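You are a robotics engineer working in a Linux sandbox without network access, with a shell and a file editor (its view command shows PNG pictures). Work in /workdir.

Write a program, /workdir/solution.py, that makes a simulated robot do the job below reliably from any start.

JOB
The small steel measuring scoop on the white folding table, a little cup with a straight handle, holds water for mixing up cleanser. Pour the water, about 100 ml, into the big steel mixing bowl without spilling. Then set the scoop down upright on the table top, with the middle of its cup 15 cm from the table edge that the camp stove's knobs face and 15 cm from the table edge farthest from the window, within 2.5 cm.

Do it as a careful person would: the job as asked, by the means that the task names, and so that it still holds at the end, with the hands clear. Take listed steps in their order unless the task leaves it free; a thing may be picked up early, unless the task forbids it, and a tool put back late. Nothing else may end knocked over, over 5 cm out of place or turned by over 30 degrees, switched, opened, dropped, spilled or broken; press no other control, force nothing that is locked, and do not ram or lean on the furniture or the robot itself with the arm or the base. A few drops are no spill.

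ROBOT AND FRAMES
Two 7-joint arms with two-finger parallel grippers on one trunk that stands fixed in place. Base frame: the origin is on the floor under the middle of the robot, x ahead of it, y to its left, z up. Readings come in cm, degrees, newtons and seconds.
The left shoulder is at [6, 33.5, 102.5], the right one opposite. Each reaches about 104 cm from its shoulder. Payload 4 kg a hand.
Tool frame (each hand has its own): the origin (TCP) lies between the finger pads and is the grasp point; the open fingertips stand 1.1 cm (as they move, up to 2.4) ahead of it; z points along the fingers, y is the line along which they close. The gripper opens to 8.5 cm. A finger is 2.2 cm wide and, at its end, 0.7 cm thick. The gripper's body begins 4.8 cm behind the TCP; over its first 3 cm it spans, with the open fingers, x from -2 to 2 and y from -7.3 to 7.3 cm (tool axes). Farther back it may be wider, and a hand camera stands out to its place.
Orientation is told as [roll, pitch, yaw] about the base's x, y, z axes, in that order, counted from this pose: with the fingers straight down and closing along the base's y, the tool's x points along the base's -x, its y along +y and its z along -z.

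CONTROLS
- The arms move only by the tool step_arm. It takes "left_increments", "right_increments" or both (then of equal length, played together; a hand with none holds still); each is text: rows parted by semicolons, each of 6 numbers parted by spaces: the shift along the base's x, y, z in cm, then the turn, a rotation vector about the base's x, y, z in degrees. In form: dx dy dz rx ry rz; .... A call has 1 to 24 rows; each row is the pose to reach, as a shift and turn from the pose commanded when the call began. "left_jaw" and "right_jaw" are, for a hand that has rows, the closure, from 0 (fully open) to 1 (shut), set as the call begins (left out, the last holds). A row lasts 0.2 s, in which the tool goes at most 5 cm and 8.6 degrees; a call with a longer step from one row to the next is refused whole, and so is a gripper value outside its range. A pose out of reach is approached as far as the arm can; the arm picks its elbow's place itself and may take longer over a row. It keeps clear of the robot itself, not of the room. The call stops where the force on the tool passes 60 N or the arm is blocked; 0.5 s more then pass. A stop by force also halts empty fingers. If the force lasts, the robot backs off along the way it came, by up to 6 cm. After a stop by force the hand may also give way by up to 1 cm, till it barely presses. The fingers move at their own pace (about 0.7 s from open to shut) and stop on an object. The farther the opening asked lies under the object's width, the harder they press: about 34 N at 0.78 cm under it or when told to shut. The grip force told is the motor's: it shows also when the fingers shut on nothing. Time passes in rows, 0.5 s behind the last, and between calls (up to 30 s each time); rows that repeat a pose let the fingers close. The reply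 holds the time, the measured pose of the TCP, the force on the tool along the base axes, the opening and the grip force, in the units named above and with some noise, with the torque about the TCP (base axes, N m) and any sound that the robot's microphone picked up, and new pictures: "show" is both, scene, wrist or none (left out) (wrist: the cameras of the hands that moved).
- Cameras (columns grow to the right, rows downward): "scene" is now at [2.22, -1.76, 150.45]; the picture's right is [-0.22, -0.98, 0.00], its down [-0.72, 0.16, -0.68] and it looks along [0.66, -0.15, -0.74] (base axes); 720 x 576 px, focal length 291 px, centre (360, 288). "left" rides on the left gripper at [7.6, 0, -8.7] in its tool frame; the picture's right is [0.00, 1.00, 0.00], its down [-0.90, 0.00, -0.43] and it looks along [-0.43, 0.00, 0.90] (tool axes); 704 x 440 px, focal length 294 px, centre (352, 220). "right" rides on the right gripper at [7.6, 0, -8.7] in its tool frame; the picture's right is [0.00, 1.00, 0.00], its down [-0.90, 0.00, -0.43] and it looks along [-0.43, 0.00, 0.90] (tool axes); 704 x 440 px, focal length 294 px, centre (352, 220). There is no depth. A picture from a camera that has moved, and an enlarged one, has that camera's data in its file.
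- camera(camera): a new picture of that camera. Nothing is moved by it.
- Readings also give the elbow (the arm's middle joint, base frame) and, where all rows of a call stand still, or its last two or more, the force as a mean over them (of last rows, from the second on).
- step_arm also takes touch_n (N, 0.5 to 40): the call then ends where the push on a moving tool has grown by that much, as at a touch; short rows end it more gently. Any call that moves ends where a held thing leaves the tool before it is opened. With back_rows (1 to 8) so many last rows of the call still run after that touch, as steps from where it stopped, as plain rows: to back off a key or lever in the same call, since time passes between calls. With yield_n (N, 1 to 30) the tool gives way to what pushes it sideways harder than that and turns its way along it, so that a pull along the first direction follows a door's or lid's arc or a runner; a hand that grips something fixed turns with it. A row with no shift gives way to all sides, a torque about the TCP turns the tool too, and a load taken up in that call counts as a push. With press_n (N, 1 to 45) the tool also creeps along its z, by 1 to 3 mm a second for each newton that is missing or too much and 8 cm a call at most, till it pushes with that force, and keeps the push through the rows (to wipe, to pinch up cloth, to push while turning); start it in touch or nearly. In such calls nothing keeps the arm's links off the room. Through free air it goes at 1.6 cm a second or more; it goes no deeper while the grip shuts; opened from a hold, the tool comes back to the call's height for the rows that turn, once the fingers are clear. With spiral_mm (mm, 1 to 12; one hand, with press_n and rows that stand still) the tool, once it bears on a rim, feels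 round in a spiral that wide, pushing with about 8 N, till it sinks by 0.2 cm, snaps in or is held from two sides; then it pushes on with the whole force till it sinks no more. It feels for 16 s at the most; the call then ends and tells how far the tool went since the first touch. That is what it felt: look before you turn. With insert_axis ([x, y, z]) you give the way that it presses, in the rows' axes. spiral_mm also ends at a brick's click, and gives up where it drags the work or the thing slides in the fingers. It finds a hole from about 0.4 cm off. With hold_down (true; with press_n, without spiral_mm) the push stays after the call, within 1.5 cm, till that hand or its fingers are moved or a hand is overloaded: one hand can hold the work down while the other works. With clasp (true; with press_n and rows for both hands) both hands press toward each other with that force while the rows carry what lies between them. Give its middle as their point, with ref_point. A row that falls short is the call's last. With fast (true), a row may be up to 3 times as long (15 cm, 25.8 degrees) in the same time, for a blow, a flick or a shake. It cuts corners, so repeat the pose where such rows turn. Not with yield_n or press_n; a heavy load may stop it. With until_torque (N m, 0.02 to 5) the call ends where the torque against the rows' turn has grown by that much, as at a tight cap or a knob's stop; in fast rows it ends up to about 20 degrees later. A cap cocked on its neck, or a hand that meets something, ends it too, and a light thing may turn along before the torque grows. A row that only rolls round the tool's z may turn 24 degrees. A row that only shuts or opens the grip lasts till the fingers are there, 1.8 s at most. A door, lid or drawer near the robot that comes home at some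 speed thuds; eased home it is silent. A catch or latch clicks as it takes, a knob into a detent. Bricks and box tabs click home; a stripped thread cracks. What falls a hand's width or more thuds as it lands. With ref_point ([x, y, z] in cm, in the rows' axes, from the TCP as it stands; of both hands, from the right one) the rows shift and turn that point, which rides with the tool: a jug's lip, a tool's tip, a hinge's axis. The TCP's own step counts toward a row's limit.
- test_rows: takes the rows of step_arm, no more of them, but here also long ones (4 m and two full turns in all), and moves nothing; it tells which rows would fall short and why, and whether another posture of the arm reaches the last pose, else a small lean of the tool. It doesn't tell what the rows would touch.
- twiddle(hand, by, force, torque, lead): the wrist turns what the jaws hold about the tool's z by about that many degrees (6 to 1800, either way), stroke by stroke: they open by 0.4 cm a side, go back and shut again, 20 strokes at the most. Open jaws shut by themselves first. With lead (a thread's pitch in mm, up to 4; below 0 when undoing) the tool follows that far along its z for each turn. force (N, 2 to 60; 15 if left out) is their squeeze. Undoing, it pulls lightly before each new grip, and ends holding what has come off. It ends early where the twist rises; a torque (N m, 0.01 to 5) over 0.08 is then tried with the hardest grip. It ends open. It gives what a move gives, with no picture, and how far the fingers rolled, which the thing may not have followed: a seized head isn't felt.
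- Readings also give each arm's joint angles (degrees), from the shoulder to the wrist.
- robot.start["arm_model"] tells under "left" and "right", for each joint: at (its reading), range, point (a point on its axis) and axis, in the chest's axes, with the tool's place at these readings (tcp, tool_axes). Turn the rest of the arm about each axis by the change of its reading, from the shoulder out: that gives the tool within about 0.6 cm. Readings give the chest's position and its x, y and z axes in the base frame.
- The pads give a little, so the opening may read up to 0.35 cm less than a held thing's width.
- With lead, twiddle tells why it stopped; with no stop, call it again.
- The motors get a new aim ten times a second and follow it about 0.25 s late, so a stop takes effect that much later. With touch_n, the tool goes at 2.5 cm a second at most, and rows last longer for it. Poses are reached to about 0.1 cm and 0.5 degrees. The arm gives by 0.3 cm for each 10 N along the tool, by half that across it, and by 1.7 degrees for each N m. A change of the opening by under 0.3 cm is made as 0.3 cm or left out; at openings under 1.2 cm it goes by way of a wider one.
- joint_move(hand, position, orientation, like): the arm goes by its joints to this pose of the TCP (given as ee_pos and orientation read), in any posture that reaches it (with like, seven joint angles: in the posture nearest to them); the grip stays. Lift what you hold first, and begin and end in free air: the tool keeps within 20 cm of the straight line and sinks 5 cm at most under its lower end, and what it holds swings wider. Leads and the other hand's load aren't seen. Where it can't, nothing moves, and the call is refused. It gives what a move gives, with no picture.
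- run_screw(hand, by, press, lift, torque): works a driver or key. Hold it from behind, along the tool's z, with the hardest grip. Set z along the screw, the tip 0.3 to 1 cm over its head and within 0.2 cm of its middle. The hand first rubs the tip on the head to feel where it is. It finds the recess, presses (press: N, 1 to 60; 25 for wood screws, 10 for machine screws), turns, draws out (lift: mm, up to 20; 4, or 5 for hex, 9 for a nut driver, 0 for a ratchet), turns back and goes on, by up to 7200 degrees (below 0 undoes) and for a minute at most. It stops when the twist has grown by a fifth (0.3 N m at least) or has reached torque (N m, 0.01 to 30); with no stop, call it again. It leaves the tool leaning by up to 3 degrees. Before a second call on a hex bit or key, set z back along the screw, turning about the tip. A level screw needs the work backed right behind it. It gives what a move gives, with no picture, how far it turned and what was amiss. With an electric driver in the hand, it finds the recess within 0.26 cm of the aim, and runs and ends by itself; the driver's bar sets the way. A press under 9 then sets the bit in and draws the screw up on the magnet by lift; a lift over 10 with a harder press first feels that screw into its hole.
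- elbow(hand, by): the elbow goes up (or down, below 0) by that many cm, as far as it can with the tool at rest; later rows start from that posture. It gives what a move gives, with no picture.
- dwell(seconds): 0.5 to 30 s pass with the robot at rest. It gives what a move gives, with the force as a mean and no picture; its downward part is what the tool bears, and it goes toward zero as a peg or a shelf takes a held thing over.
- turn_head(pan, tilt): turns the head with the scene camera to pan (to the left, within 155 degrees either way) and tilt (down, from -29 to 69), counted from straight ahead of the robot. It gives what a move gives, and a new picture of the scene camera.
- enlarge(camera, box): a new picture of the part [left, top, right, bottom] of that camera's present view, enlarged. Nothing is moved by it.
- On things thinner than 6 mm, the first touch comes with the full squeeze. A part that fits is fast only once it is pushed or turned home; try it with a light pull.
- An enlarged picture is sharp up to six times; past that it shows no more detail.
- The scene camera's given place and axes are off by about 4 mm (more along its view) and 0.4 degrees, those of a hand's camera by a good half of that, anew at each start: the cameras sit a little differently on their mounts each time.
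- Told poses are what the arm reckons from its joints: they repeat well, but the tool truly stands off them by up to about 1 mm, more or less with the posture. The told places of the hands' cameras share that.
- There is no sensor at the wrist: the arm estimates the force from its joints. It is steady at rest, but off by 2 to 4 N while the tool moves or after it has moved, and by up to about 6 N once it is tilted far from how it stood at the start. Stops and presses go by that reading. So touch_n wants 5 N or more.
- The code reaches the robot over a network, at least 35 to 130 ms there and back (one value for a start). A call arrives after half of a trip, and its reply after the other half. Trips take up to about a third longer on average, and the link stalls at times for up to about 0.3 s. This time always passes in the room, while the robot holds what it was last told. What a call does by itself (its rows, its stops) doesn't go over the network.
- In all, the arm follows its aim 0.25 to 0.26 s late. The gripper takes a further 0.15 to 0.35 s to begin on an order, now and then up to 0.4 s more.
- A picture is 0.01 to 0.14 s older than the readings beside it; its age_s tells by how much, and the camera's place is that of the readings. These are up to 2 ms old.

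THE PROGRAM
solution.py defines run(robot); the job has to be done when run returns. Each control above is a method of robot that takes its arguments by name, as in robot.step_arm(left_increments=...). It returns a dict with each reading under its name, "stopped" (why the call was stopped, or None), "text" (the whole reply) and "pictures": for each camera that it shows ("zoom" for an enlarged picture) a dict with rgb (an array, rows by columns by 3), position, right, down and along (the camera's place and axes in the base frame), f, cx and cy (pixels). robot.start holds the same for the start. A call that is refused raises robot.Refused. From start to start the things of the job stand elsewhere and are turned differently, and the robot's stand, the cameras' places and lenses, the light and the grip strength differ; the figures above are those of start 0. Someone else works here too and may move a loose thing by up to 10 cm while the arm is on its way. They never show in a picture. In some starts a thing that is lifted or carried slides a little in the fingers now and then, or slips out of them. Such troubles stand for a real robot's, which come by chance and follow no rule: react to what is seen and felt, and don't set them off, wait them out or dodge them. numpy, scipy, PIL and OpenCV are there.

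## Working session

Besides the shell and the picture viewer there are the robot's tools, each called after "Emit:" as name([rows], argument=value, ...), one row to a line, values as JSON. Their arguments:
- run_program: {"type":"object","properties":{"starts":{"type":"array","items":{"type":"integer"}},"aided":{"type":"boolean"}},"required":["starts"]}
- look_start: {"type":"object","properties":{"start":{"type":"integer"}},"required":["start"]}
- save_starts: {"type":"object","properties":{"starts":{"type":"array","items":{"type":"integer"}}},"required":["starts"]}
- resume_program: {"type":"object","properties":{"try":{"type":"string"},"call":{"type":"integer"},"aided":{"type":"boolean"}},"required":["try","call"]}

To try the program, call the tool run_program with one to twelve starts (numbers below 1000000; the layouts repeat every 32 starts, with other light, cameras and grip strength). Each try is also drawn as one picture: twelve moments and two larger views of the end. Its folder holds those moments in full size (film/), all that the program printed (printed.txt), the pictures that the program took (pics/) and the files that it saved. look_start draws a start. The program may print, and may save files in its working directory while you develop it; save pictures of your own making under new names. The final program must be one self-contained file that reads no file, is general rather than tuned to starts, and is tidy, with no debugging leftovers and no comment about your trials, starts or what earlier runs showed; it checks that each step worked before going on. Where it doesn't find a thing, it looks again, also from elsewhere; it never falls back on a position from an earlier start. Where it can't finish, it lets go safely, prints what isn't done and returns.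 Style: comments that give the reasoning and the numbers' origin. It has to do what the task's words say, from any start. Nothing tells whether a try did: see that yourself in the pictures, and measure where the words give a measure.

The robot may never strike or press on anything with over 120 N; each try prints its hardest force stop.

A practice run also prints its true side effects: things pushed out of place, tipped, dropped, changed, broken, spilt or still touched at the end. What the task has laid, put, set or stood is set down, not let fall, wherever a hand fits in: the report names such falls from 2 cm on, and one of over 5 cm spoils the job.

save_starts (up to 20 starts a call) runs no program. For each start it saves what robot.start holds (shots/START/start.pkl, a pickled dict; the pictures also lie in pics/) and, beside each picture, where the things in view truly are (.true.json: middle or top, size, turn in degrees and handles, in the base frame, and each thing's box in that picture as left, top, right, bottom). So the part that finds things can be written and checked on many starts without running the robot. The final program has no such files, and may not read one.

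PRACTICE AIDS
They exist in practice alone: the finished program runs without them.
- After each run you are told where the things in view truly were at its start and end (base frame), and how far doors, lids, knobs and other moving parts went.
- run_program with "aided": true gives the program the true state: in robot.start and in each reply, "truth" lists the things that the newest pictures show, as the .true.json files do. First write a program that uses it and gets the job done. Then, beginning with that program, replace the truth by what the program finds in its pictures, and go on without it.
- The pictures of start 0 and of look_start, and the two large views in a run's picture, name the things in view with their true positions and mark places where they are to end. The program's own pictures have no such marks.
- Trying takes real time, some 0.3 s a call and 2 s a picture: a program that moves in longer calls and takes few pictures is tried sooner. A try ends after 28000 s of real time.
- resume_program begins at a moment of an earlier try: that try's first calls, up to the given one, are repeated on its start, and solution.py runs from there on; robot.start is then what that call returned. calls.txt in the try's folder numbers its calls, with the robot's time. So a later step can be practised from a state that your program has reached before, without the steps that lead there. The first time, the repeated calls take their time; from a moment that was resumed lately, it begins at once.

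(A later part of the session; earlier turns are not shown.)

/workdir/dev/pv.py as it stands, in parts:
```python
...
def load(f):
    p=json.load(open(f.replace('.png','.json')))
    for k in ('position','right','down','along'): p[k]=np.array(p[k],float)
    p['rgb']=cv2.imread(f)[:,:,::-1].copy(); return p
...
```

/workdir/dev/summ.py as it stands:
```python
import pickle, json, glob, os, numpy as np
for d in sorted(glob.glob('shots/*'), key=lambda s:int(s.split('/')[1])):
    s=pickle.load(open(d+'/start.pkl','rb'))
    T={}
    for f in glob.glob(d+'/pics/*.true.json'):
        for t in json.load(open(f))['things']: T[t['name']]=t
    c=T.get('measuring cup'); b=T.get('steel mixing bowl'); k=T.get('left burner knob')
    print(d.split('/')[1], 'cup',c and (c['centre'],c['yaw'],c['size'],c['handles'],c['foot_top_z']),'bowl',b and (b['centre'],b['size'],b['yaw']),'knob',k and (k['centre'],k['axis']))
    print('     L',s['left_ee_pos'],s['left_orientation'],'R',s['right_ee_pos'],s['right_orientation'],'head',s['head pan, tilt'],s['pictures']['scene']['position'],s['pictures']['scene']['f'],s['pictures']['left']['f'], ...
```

```bash
cd /workdir && python3 dev/summ.py | grep ' L ' | cut -c1-190; cat runs/006_start8/printed.txt | cut -c1-260 | head -30
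```

```text
     L [42.45, 17.64, 115.2] [0.0, 0.0, 0.0] R [47.04, -27.26, 105.02] [0.0, 0.0, 0.0] head [-12.7, 47.4] [  2.22  -1.76 150.45] 291.1 293.8 [0.01, -0.0, 102.48] ['glass pot lid', 'berry ski
     L [43.01, 16.22, 106.58] [0.0, 0.0, 0.1] R [43.48, -14.95, 104.79] [0.0, 0.0, 0.1] head [-17.4, 53.9] [  1.46  -2.2  149.58] 348.6 293.8 [0.02, -0.01, 102.47] ['berry skin', 'glass pot 
     L [45.13, 30.26, 112.47] [0.0, 0.0, 0.0] R [42.7, -17.01, 113.49] [0.0, 0.0, 0.1] head [-8.2, 47.9] [  2.29  -1.14 150.38] 281.8 293.8 [-0.01, 0.02, 102.49] ['glass pot lid', 'stock pot
     L [43.56, 14.67, 111.18] [0.0, 0.1, 0.0] R [43.69, -14.17, 112.2] [0.1, 0.0, 0.0] head [-11.5, 48.6] [  2.15  -1.58 150.29] 337.6 293.8 [0.0, -0.01, 102.46] ['glass pot lid', 'berry ski
     L [42.37, 18.04, 107.15] [0.0, 0.1, 0.1] R [41.8, -19.12, 108.11] [0.0, 0.1, 0.1] head [0.5, 50.9] [2.1000e+00 7.0000e-02 1.4998e+02] 371.7 293.8 [0.0, -0.01, 102.48] ['glass pot lid', 
     L [47.28, 26.96, 105.14] [-0.2, 0.0, 0.3] R [43.49, -14.91, 109.6] [0.1, -0.1, 0.1] head [-5.0, 57.6] [  1.37  -0.61 149.11] 322.4 293.8 [-0.0, -0.01, 102.49] ['glass pot lid', 'stock p
     L [43.12, 15.99, 109.33] [0.0, 0.0, 0.1] R [44.28, -31.5, 107.23] [0.1, -0.1, 0.1] head [-7.5, 45.9] [  2.47  -1.07 150.67] 303.8 293.8 [-0.0, 0.01, 102.5] ['glass pot lid', 'stock pot'
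     L [42.05, 18.59, 108.49] [0.0, 0.0, 0.1] R [40.38, -21.98, 111.65] [0.0, 0.0, 0.0] head [-1.1, 55.7] [ 1.6100e+00 -1.4000e-01  1.4935e+02] 349.4 293.8 [0.0, 0.02, 102.47] ['glass pot li
     L [43.38, 15.22, 107.2] [-0.1, -0.1, 0.0] R [42.51, -17.65, 110.95] [0.0, -0.2, 0.1] head [-17.7, 47.8] [  2.    -2.42 150.39] 324.9 293.8 [0.01, 0.0, 102.49] ['berry skin', 'glass pot 
     L [42.62, 17.2, 111.96] [0.0, 0.0, 0.1] R [42.2, -18.3, 108.06] [0.0, 0.0, 0.1] head [-23.1, 60.4] [  0.55  -2.63 148.78] 322.0 293.8 [-0.01, 0.0, 102.48] ['glass pot lid', 'berry skin'
     L [44.74, 10.64, 110.44] [0.0, 0.0, 0.0] R [40.12, -22.52, 109.26] [0.0, 0.0, -0.1] head [-22.8, 56.4] [  0.98  -2.77 149.27] 348.0 293.8 [0.01, -0.0, 102.49] ['glass pot lid', 'berry s
     L [43.1, 16.09, 112.27] [0.0, 0.0, 0.0] R [43.75, -14.31, 104.95] [0.0, 0.0, 0.0] head [-15.4, 49.0] [  1.99  -2.09 150.24] 282.4 293.8 [-0.01, 0.0, 102.49] ['berry skin', 'glass pot li
     L [48.52, 24.41, 107.28] [0.1, 0.0, 0.0] R [43.39, -15.22, 111.21] [0.0, 0.0, 0.0] head [-5.2, 52.3] [  1.92  -0.69 149.79] 334.3 293.8 [-0.0, 0.0, 102.49] ['glass pot lid', 'left wind 
     L [41.9, 19.14, 112.24] [0.0, -0.1, 0.1] R [43.25, -15.7, 114.91] [0.0, 0.0, 0.0] head [-9.5, 57.5] [  1.31  -1.15 149.12] 333.3 293.8 [-0.02, -0.01, 102.48] ['berry skin', 'glass pot l
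     L [41.02, 20.76, 111.93] [0.0, 0.0, 0.0] R [43.59, -14.63, 109.24] [0.0, 0.0, 0.0] head [8.4, 55.7] [  1.52   1.04 149.35] 335.0 293.8 [-0.01, 0.01, 102.49] ['glass pot lid', 'berry ski
     L [44.0, 13.48, 105.9] [0.1, -0.1, -0.2] R [41.3, -20.21, 109.2] [0.0, 0.1, 0.0] head [-3.2, 51.5] [  2.03  -0.43 149.9 ] 301.1 293.8 [0.02, -0.0, 102.48] ['berry skin', 'glass pot lid'
     L [43.34, 15.23, 109.33] [0.0, 0.0, 0.0] R [42.14, -18.4, 107.18] [0.0, 0.0, 0.1] head [3.3, 55.8] [  1.59   0.42 149.34] 323.0 293.8 [0.01, -0.0, 102.46] ['berry skin', 'glass pot lid'
     L [41.4, 20.15, 110.51] [0.0, 0.1, 0.0] R [42.98, -16.4, 111.53] [0.0, 0.0, 0.1] head [-16.8, 57.5] [  1.11  -2.02 149.13] 322.2 293.8 [0.02, -0.01, 102.47] ['glass pot lid', 'stock pot
     L [41.85, 19.05, 114.61] [0.0, 0.0, 0.0] R [41.79, -19.27, 109.71] [0.0, 0.0, 0.0] head [5.0, 55.1] [  1.65   0.63 149.43] 345.5 293.8 [0.0, -0.0, 102.49] []
     L [43.3, 15.45, 110.15] [0.0, 0.0, 0.0] R [44.05, -13.3, 106.96] [0.0, 0.0, 0.0] head [-12.9, 56.9] [  1.3   -1.58 149.21] 274.9 293.8 [-0.01, -0.01, 102.46] ['berry skin', 'glass pot l
t 6.1 left err [0.07 0.01 0.02] [0.1 0.1 0.1] w 8.51 gf 0.0 F [0.0, -0.2, -0.1] T [-0.04, -0.15, -0.21] q [-98.7, 32.4, -117.2, 84.1, 30.3, 109.3, 168.2] None
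t 11.3 right err [0.   0.04 0.  ] [-0.1  0.   0.2] w 8.51 gf 0.0 F [-0.3, 1.7, 0.1] T [-0.4, 0.02, 0.09] q [17.2, 19.8, -15.8, 82.4, 5.5, 78.6, 46.9] None
t 13.8 right err [-0.03  0.07  0.04] [-0.1 -0.2 -0.1] w 8.51 gf 0.1 F [-1.3, 0.4, 0.3] T [-0.04, -0.01, -0.02] q [20.1, 14.6, -12.1, 104.7, -4.5, 36.6, 16.9] None
t 18.0 right err [-0.    0.01 -0.02] [-0.   0.3 -0. ] w 8.51 gf 0.0 F [-0.9, 2.6, 0.8] T [-0.56, 0.15, -0.16] q [9.9, 67.5, -28.2, 45.1, -4.2, 50.5, 60.2] None
   cup [71.4, 9.2, 76.6] 135.0 tilt 0 [74.0, 79.2] in hand [-2.3 -3.7  7.6] [ 1.1 -7.9  7.1] elbow [44.31, -27.0, 118.9] bowl [82.7, -24.4, 77.9] {}
t 21.8 right err [-0.03  0.03 -0.03] [-0.   0.3 -0. ] w 8.51 gf 0.0 F [-1.0, 1.4, 1.0] T [-0.37, 0.05, -0.11] q [9.5, 73.0, -28.6, 46.6, -4.0, 44.4, 63.2] None
   cup [71.4, 9.2, 76.6] 135.0 tilt 0 [74.0, 79.2] in hand [ 1.7 -3.7  1.9] [ 5.1 -7.9  1.3] elbow [45.69, -27.01, 115.1] bowl [82.7, -24.4, 77.9] {}
t 23.6 right err [-0.    0.01  0.04] [-0.1 -0.1 -0. ] w 7.81 gf 20.6 F [-1.8, 0.2, 1.1] T [-0.17, -0.06, -0.22] q [9.5, 72.7, -28.6, 47.1, -3.9, 43.8, 63.3] None
   cup [71.4, 9.2, 76.6] 135.0 tilt 0 [74.0, 79.2] in hand [ 1.6 -3.7  1.9] [ 5.1 -8.   1.3] elbow [45.59, -27.02, 115.29] bowl [82.7, -24.4, 77.9] {}
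t 25.4 right err [-0.03  0.03  0.05] [-0.2 -0.1 -0. ] w 7.81 gf 20.7 F [-0.8, 1.1, -3.4] T [-0.12, 0.06, -0.27] q [9.6, 70.9, -28.5, 47.1, -3.9, 45.3, 62.3] None
   cup [71.3, 9.2, 78.6] 135.0 tilt 0 [76.0, 81.2] in hand [ 1.6 -3.8  1.9] [ 5.  -8.   1.3] elbow [45.18, -27.0, 116.51] bowl [82.7, -24.4, 77.9] {}
t 27.8 right err [-0.03 -0.02 -0.02] [-0.2 -0.1 -0. ] w 7.81 gf 20.7 F [-2.7, 2.5, -2.8] T [-0.17, -0.22, -0.38] q [10.1, 65.2, -28.1, 44.2, -4.0, 52.9, 58.9] None
   cup [71.4, 9.2, 86.5] 135.0 tilt 0 [83.9, 89.1] in hand [ 1.7 -3.7  2. ] [ 5.  -8.   1.3] elbow [43.6, -26.91, 120.37] bowl [82.7, -24.4, 77.9] {}
t 32.8 right err [ 0.01 -0.01 -0.01] [-0.1 -0.1  0.1] w 7.81 gf 20.9 F [-1.4, 2.2, -3.8] T [-0.4, 0.09, -0.13] q [13.5, 47.5, 8.4, 78.9, -13.4, 19.2, 8.3] None
   cup [81.4, -18.2, 86.4] 67.0 tilt 0 [83.8, 89.0] in hand [ 1.7 -3.6  1.9] [ 5.1 -7.8  1.3] elbow [36.4, -26.3, 130.8] bowl [82.7, -24.4, 77.9] {}
-60 0 -30 every row is in reach
-60 0 0 every row is in reach
-60 0 30 every row is in reach
-60 0 50 every row is in reach
-45 0 -30 every row is in reach
-45 0 0 every row is in reach
-45 0 30 every row is in reach
-45 0 50 every row is in reach
-30 0 -30 every row is in reach
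-30 0 0 every row is in reach
-30 0 30 every row is in reach
-30 0 50 every row is in reach
-15 0 -30 right hand would fall short: row 6, 7 (row 6: joint 4 at its end (1 is at the shoulder); short by 0.4 cm and 3.0 degrees; another posture of the arm reaches the last pose)
-15 0 0 right hand would fall short: row 7, 8 (row 7: joint 4 at its end (1 is at the shoulder); short by 1.1 cm and 14.0 degrees; another posture of the arm reaches the last pose)
-15 0 30 right hand would fall short: row 7, 8, 9, 10 (row 7: joint 4 at its end (1 is at the shoulder); short by 0.9 cm and 12.0 degrees; another posture of the arm reaches the last pose)
```

```bash
cd /workdir && cat > dev/a1.py <<'EOF'
import itertools, pickle, sys, json
import numpy as np, cv2
from scipy.spatial.transform import Rotation
UP=np.array([0,0,1.]); TABLE_Z=74.; CUP_R=3.93; CUP_H=5.2; RIM_Z=79.2; BOWL_R=14.3; BOWL_Z=81.7; HANDLE_END=12.4
SHOULDER=np.array([6,-33.5,102.5])
def turn(axis,deg): return Rotation.from_rotvec(np.asarray(axis)/np.linalg.norm(axis)*np.radians(deg)).as_matrix()
def heading(az): return np.array([np.cos(np.radians(az)),np.sin(np.radians(az)),0.])
def azimuth(v): return np.degrees(np.arctan2(v[1],v[0]))
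def wrap(a): return (a+180)%360-180
def tool_axes(az,dip):
    h=heading(az); a=np.radians(dip)
    z=np.cos(a)*h-np.sin(a)*UP; x=np.sin(a)*h+np.cos(a)*UP
    return np.column_stack([x,np.cross(z,x),z])
def project(pic,P):
    d=np.asarray(P,float)-pic['position']; z=d@pic['along']
    return np.stack([pic['cx']+pic['f']*(d@pic['right'])/z,pic['cy']+pic['f']*(d@pic['down'])/z],-1)
class Arm:
    def __init__(s,robot,hand): s.robot,s.hand=robot,hand; s.read(robot.start)
    def read(s,rep):
        s.reply=rep; s.p=np.array(rep[s.hand+'_ee_pos'])
        s.R=Rotation.from_euler('xyz',rep[s.hand+'_orientation'],degrees=True).as_matrix()@np.diag([-1.,1,-1])
        s.width=rep[s.hand+'_gripper_width']
    def rows(s,poses):
        return {s.hand+'_increments':'; '.join(' '.join('%.3f'%v for v in (*(p-s.p),*Rotation.from_matrix(R@s.R.T).as_rotvec(degrees=True))) for p,R in poses)}
    def play(s,poses,**kw):
        for i in range(0,len(poses),24):
            s.read(s.robot.step_arm(**s.rows(poses[i:i+24]),**kw))
            if s.reply['stopped']: return False
        return True
    def line(s,p,R=None,step=3.,swing=7.):
        w=Rotation.from_matrix((s.R if R is None else R)@s.R.T).as_rotvec()
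        n=int(max(2,np.ceil(1.57*np.linalg.norm(p-s.p)/step),np.ceil(1.57*np.degrees(np.linalg.norm(w))/swing)))
        return [(s.p+(p-s.p)*f,Rotation.from_rotvec(w*f).as_matrix()@s.R) for f in (1-np.cos(np.pi*np.arange(1,n+1)/n))/2]
    def go(s,p,R=None,step=4.,swing=8.,**kw): return s.play(s.line(np.asarray(p,float),R,step,swing),**kw)
    def jaw(s,c): s.play([(s.p,s.R)]*2,**{s.hand+'_jaw':c})
    def look(s):
        rep=s.robot.camera(camera=s.hand); return rep['pictures'][s.hand]
def box(c,half,n=3):
    return np.array(c)+np.array(list(itertools.product(*[np.linspace(-h,h,n) for h in half])))
def hand_points():
    z=np.linspace(1.1,-8.7,21); outer=np.interp(-z,[-1.1,.5,2,3.7,8.7],[5,5.3,6,7.3,7]); wide=np.interp(-z,[-1.1,2,3.7],[1.1,1.35,1.95])
    f=[(sx*w,sy*y,zz) for zz,o,w in zip(z,outer,wide) for y in (4.26,(4.26+o)/2,o) for sx in (-1,0,1) for sy in (-1,1)]
    return np.vstack([f,box((-5.1,0,-9.5),(1.4,2.1,2.3),5),box((8.1,0,-9.8),(2.4,2.1,2)),box((5.8,0,-16.5),(2,4.7,1.5)),box((0,0,-18),(4.5,4.5,9),5)])
HAND=hand_points()
def outside(*gaps):
    g=np.array(gaps); return np.where(g.max(0)>0,np.linalg.norm(np.maximum(g,0),axis=0),g.max(0))
def room_gap(P,tab,bowl):
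    v=(P-tab['corner'])@tab['v']; z=P[...,2]; f=tab['stove']
    return np.min([z-TABLE_Z,outside(f-2.3-v,z-81),outside(f-v,z-84),f+3.5-v,outside(np.linalg.norm((P-bowl)[...,:2],axis=-1)-BOWL_R,z-BOWL_Z)],0)
def grip_pose(cup,az,dip): return cup-0.3*heading(az)-2*UP,tool_axes(az,dip)
def plan_grips(tab,cup,handle,bowl):
    out=[]
    for az,dip in itertools.product(tab['az']+90+np.arange(-80,66,5),range(40,71,5)):
        p,R=grip_pose(cup,az,dip)
        P=p+(HAND[None]-np.array([0,1,2,4,7,11])[:,None,None]*UP)@R.T
        d=P-cup; a=d@heading(handle)
        gap=min(room_gap(P,tab,bowl).min(),outside(-a,a-HANDLE_END,abs(d@heading(handle+90))-1,abs(d[...,2]+.2)-.2).min())
        reach=np.linalg.norm(p+8*UP-31*R[:,2]-SHOULDER)
        rel=wrap(handle-az)
        cost=4*max(0,1.2-gap)+abs(dip-55)/25+abs(wrap(az-azimuth(cup-SHOULDER)))/60+max(0,reach-67)/2+(0 if 40<=rel%360<=225 else 1)+max(0,40-abs(rel))/20
        out.append((cost,az,dip,gap,reach))
    return sorted(out)
def pour_pose(dip,phi,th,yaw,lip):
    d=heading(phi); Rc=turn(UP,yaw)@turn(np.cross(UP,d),th)
    c=lip-Rc@(3.9*d)
    return c+Rc@np.array([-.3,0,-2]), Rc@tool_axes(0,dip)
def pour_path(dip,phi,psi0,psi1,lipxy,ths):
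    y1=psi1-azimuth(pour_pose(dip,phi,105,0,np.zeros(3))[1][:,2])
    return [pour_pose(dip,phi,th,psi0+(y1-psi0)*th/105,np.array([*lipxy,np.interp(th,[0,35,70,105],[89,88,86.5,87])])) for th in ths]
class Rec:
    def __init__(s,robot):
        s.r=robot; s.start=robot.start; s.Refused=robot.Refused; s.log=[]; s.T={}; s.n=0; s.tag=''; s.note('start',robot.start); s.prev={}
    def note(s,name,rep):
        t=rep.get('truth') or []
        if isinstance(t,dict): t=t.get('things',t)
        for x in t: s.T[x['name']]=x
        e={k:v for k,v in rep.items() if k not in('pictures','truth','text')}
        e['pics']={k:{**v,'rgb':cv2.imencode('.png',v['rgb'])[1]} for k,v in rep.get('pictures',{}).items()}
        e['T']={k:s.T.get(k) for k in ('measuring cup','steel mixing bowl','glass pot lid','left burner knob')}; e['seen']=[x['name'] for x in t]; e['name']=name; e['tag']=s.tag; e['text']=rep.get('text')
        s.log.append(e)
    def __getattr__(s,name):
        def f(**kw):
            rep=getattr(s.r,name)(**kw); s.note(name,rep); return rep
        return f
    def cup(s):
        c=s.T['measuring cup']; p=np.array(c['centre'])+4.3*heading(c['yaw']-180); p[2]=RIM_Z; return p,c['yaw']
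    def bowl(s): return np.array([*s.T['steel mixing bowl']['centre'][:2],BOWL_Z])
def zoom(robot,cam,pic,P,half):
    u,v=project(pic,P); H,W=pic['rgb'].shape[:2]; hv=half*H/W
    u=np.clip(u,half,W-half); v=np.clip(v,hv,H-hv)
    return robot.enlarge(camera=cam,box=[int(u-half),int(v-hv),int(u+half),int(v+hv)])['pictures']['zoom']
def job(r):
    L,A=Arm(r,'left'),Arm(r,'right')
    def say(tag):
        r.tag=tag; c=r.T['measuring cup']
        print(tag,'t%.0f'%A.reply['t'],'tcp',np.round(A.p,1),'w',A.width,'cup',c['centre'],c['yaw'],c['tilt'],'inhand',np.round(A.R.T@(np.array(c['centre'])-A.p),1),np.round(A.R.T@(np.array(c['handles'][0])-A.p),1),'bowl',r.T['steel mixing bowl']['centre'][:2],'q4',A.reply['right_joint angles'][3],A.reply['stopped'] or '')
    L.go([30,48,118])
    r.tag='head'; r.turn_head(pan=0,tilt=52)
    corner=np.array(r.T['glass pot lid']['centre'])*[1,1,0]-[75.9,34.5,0]+[28.3,14.2,74]
    tab=dict(corner=corner,az=-45,u=heading(-45),v=heading(45),stove=32.6)
    R=tool_axes(45,65); survey=corner+36*tab['u']+6*tab['v']+48*UP-R@[7.6,0,-8.7]
    A.go((A.p+survey)/2,tool_axes(110,80)); A.go(survey,R)
    for attempt in range(3):
        say('survey'); pic=A.look(); cup,handle=r.cup(); bowl=r.bowl()
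        r.tag='surveyzoom'; zoom(r,'right',pic,cup,130)
        G=plan_grips(tab,cup,handle,bowl); print(np.round(G[0],1))
        _,az,dip,_,_=G[0]; p,R=grip_pose(cup,az,dip)
        A.go(p-9*R[:,2]+6*UP,R); say('far'); A.look()
        if np.linalg.norm(r.cup()[0]-cup)<0.5:
            A.go(p-5.5*R[:,2],R,step=2); say('near'); A.look()
            if np.linalg.norm(r.cup()[0]-cup)<0.5:
                A.go(p,R,step=1,touch_n=8); say('at'); A.look()
                if np.linalg.norm(r.cup()[0]-cup)<0.5:
                    A.jaw(1.0); say('shut'); A.look()
                    A.go(p+2*UP,R,step=0.6); say('lift2'); A.look()
                    if A.width>7:
                        A.go(p+10*UP,R,step=1.5); say('lift10'); A.look()
                        if A.width>7: break
                    A.jaw(0.)
        print('AGAIN')
        A.go(A.p+10*UP); A.go(survey,tool_axes(45,65))
    bowl=r.bowl(); sh=azimuth(bowl-SHOULDER)
    spot=bowl-heading(sh)*np.clip(np.linalg.norm((bowl-SHOULDER)[:2])-76,0,5)
    A.go(*pour_path(dip,-45,sh,sh+30,spot[:2],[0])[0],step=2.5,swing=5); say('overbowl'); A.look()
    if np.linalg.norm(r.bowl()-bowl)>1:
        bowl=r.bowl(); sh=azimuth(bowl-SHOULDER)
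        spot=bowl-heading(sh)*np.clip(np.linalg.norm((bowl-SHOULDER)[:2])-76,0,5)
        A.go(*pour_path(dip,-45,sh,sh+30,spot[:2],[0])[0],step=2.5,swing=5); say('overbowl2'); A.look()
    P=pour_path(dip,-45,sh,sh+30,spot[:2],np.arange(0,105.1,1.5))
    for a,b in ((2,18),(18,42),(42,56),(56,71)):
        A.play(P[a:b:2 if a==2 else 1]); say('pour%d'%b); A.look()
    A.read(r.dwell(seconds=1.5))
    A.play(P[-2::-3]); say('upright'); A.look()
    goal=corner+15*tab['u']+15*tab['v']+CUP_H*UP
    p,R=grip_pose(goal,azimuth(goal-SHOULDER),dip)
    A.go(p+10*UP,R); say('overgoal'); A.look()
    A.go(p+1*UP,R,step=2); say('low'); A.look()
    A.go(p-.6*UP,R,step=.25,touch_n=6); say('down'); print(A.reply['right_force'])
    A.jaw(0.); say('open'); A.look()
    A.go(p-8*R[:,2],R,step=1.5); say('back'); A.look()
    A.go(A.p+10*UP)
    R=tool_axes(45,65); A.go(survey-10*tab['u'],R); say('final'); A.look()
def run(robot):
    r=Rec(robot)
    try: job(r)
    finally: pickle.dump(r.log,open('log.pkl','wb'))
EOF
cp dev/a1.py solution.py && cat > /tmp/t.py <<'EOF'
import sys; sys.path.insert(0,'dev')
from a1 import *
import glob,time
for s in range(20):
    T={t['name']:t for f in glob.glob(f'shots/{s}/pics/*.true.json') for t in json.load(open(f))['things']}
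    if 'glass pot lid' not in T: continue
    corner=np.array(T['glass pot lid']['centre'])*[1,1,0]-[75.9,34.5,0]+[28.3,14.2,74]
    tab=dict(corner=corner,az=-45,u=heading(-45),v=heading(45),stove=32.6)
    c=T['measuring cup']; p=np.array(c['centre'])+4.3*heading(c['yaw']-180); p[2]=RIM_Z
    t=time.time(); G=plan_grips(tab,p,135,np.array([*T['steel mixing bowl']['centre'][:2],BOWL_Z]))
    print(s,np.round([(p-corner)@tab['u'],(p-corner)@tab['v']],1),np.round(G[:3],1).tolist(),round(time.time()-t,2))
EOF
python3 /tmp/t.py
```

```text
0 [38.  15.8] [[1.0, -20.0, 60.0, 1.3, 59.7], [1.2, -20.0, 65.0, 1.4, 61.1], [1.2, -20.0, 55.0, 1.1, 58.4]] 0.17
1 [27.6 23. ] [[0.8, 80.0, 55.0, 1.2, 63.3], [0.9, 85.0, 55.0, 1.5, 64.7], [0.9, 90.0, 55.0, 1.7, 66.1]] 0.17
2 [17.   8.1] [[0.5, 80.0, 55.0, 1.2, 43.7], [0.6, 85.0, 55.0, 1.5, 44.8], [0.7, 90.0, 55.0, 1.7, 46.0]] 0.17
3 [23.5 13.9] [[0.7, 80.0, 55.0, 1.2, 51.8], [0.7, 85.0, 55.0, 1.5, 53.1], [0.8, 90.0, 55.0, 1.7, 54.4]] 0.17
4 [24.7 12.2] [[0.7, 80.0, 55.0, 1.2, 45.8], [0.8, 85.0, 55.0, 1.5, 47.2], [0.9, 90.0, 55.0, 1.7, 48.6]] 0.17
5 [16.3  7.4] [[0.6, 80.0, 55.0, 1.2, 43.7], [0.6, 85.0, 55.0, 1.5, 44.9], [0.7, 90.0, 55.0, 1.7, 46.2]] 0.22
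6 [34.1 12. ] [[0.9, -20.0, 60.0, 1.3, 51.1], [1.1, -20.0, 65.0, 1.4, 52.7], [1.2, -20.0, 55.0, 1.1, 49.7]] 0.17
7 [41.2  3.7] [[1.0, -20.0, 60.0, 1.3, 47.6], [1.2, -20.0, 65.0, 1.4, 49.0], [1.2, -20.0, 55.0, 1.1, 46.2]] 0.15
8 [33.3 27. ] [[4.1, 65.0, 50.0, 0.4, 63.9], [4.2, 65.0, 45.0, 0.4, 62.4], [4.2, 65.0, 55.0, 0.3, 65.6]] 0.16
9 [37.4 10.5] [[1.0, -20.0, 60.0, 1.3, 49.4], [1.2, -20.0, 65.0, 1.4, 50.9], [1.2, -20.0, 55.0, 1.1, 48.0]] 0.16
10 [39.7 22.6] [[1.0, -20.0, 60.0, 1.3, 61.6], [1.2, -20.0, 65.0, 1.2, 63.0], [1.2, -20.0, 55.0, 1.1, 60.2]] 0.16
11 [22.5 15.9] [[0.6, 80.0, 55.0, 1.2, 53.4], [0.7, 85.0, 55.0, 1.5, 54.6], [0.8, 90.0, 55.0, 1.7, 56.0]] 0.17
12 [37.9 16.5] [[1.0, -20.0, 60.0, 1.3, 65.7], [1.2, -20.0, 55.0, 1.1, 64.3], [1.3, -20.0, 65.0, 1.4, 67.3]] 0.17
13 [41.1  6.3] [[1.0, -20.0, 60.0, 1.3, 55.0], [1.2, -20.0, 65.0, 1.4, 56.5], [1.2, -20.0, 55.0, 1.1, 53.7]] 0.17
14 [32.9 21.9] [[1.2, -20.0, 60.0, 1.3, 65.5], [1.4, -20.0, 65.0, 1.4, 66.6], [1.4, -20.0, 55.0, 1.1, 64.5]] 0.17
15 [38.1 16.1] [[1.0, -20.0, 60.0, 1.3, 65.5], [1.2, -20.0, 55.0, 1.1, 64.0], [1.2, -20.0, 65.0, 1.4, 67.1]] 0.17
16 [34.  10.5] [[0.8, 80.0, 55.0, 1.2, 52.9], [0.9, 85.0, 55.0, 1.5, 54.4], [1.0, 90.0, 55.0, 1.7, 55.9]] 0.17
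17 [25.  24.7] [[0.7, 80.0, 55.0, 1.2, 57.6], [0.8, 85.0, 55.0, 1.5, 58.9], [0.9, 80.0, 50.0, 1.2, 56.1]] 0.17
19 [27.1 17.8] [[0.7, 80.0, 55.0, 1.2, 56.6], [0.8, 85.0, 55.0, 1.5, 57.9], [0.9, 90.0, 55.0, 1.7, 59.3]] 0.17
```

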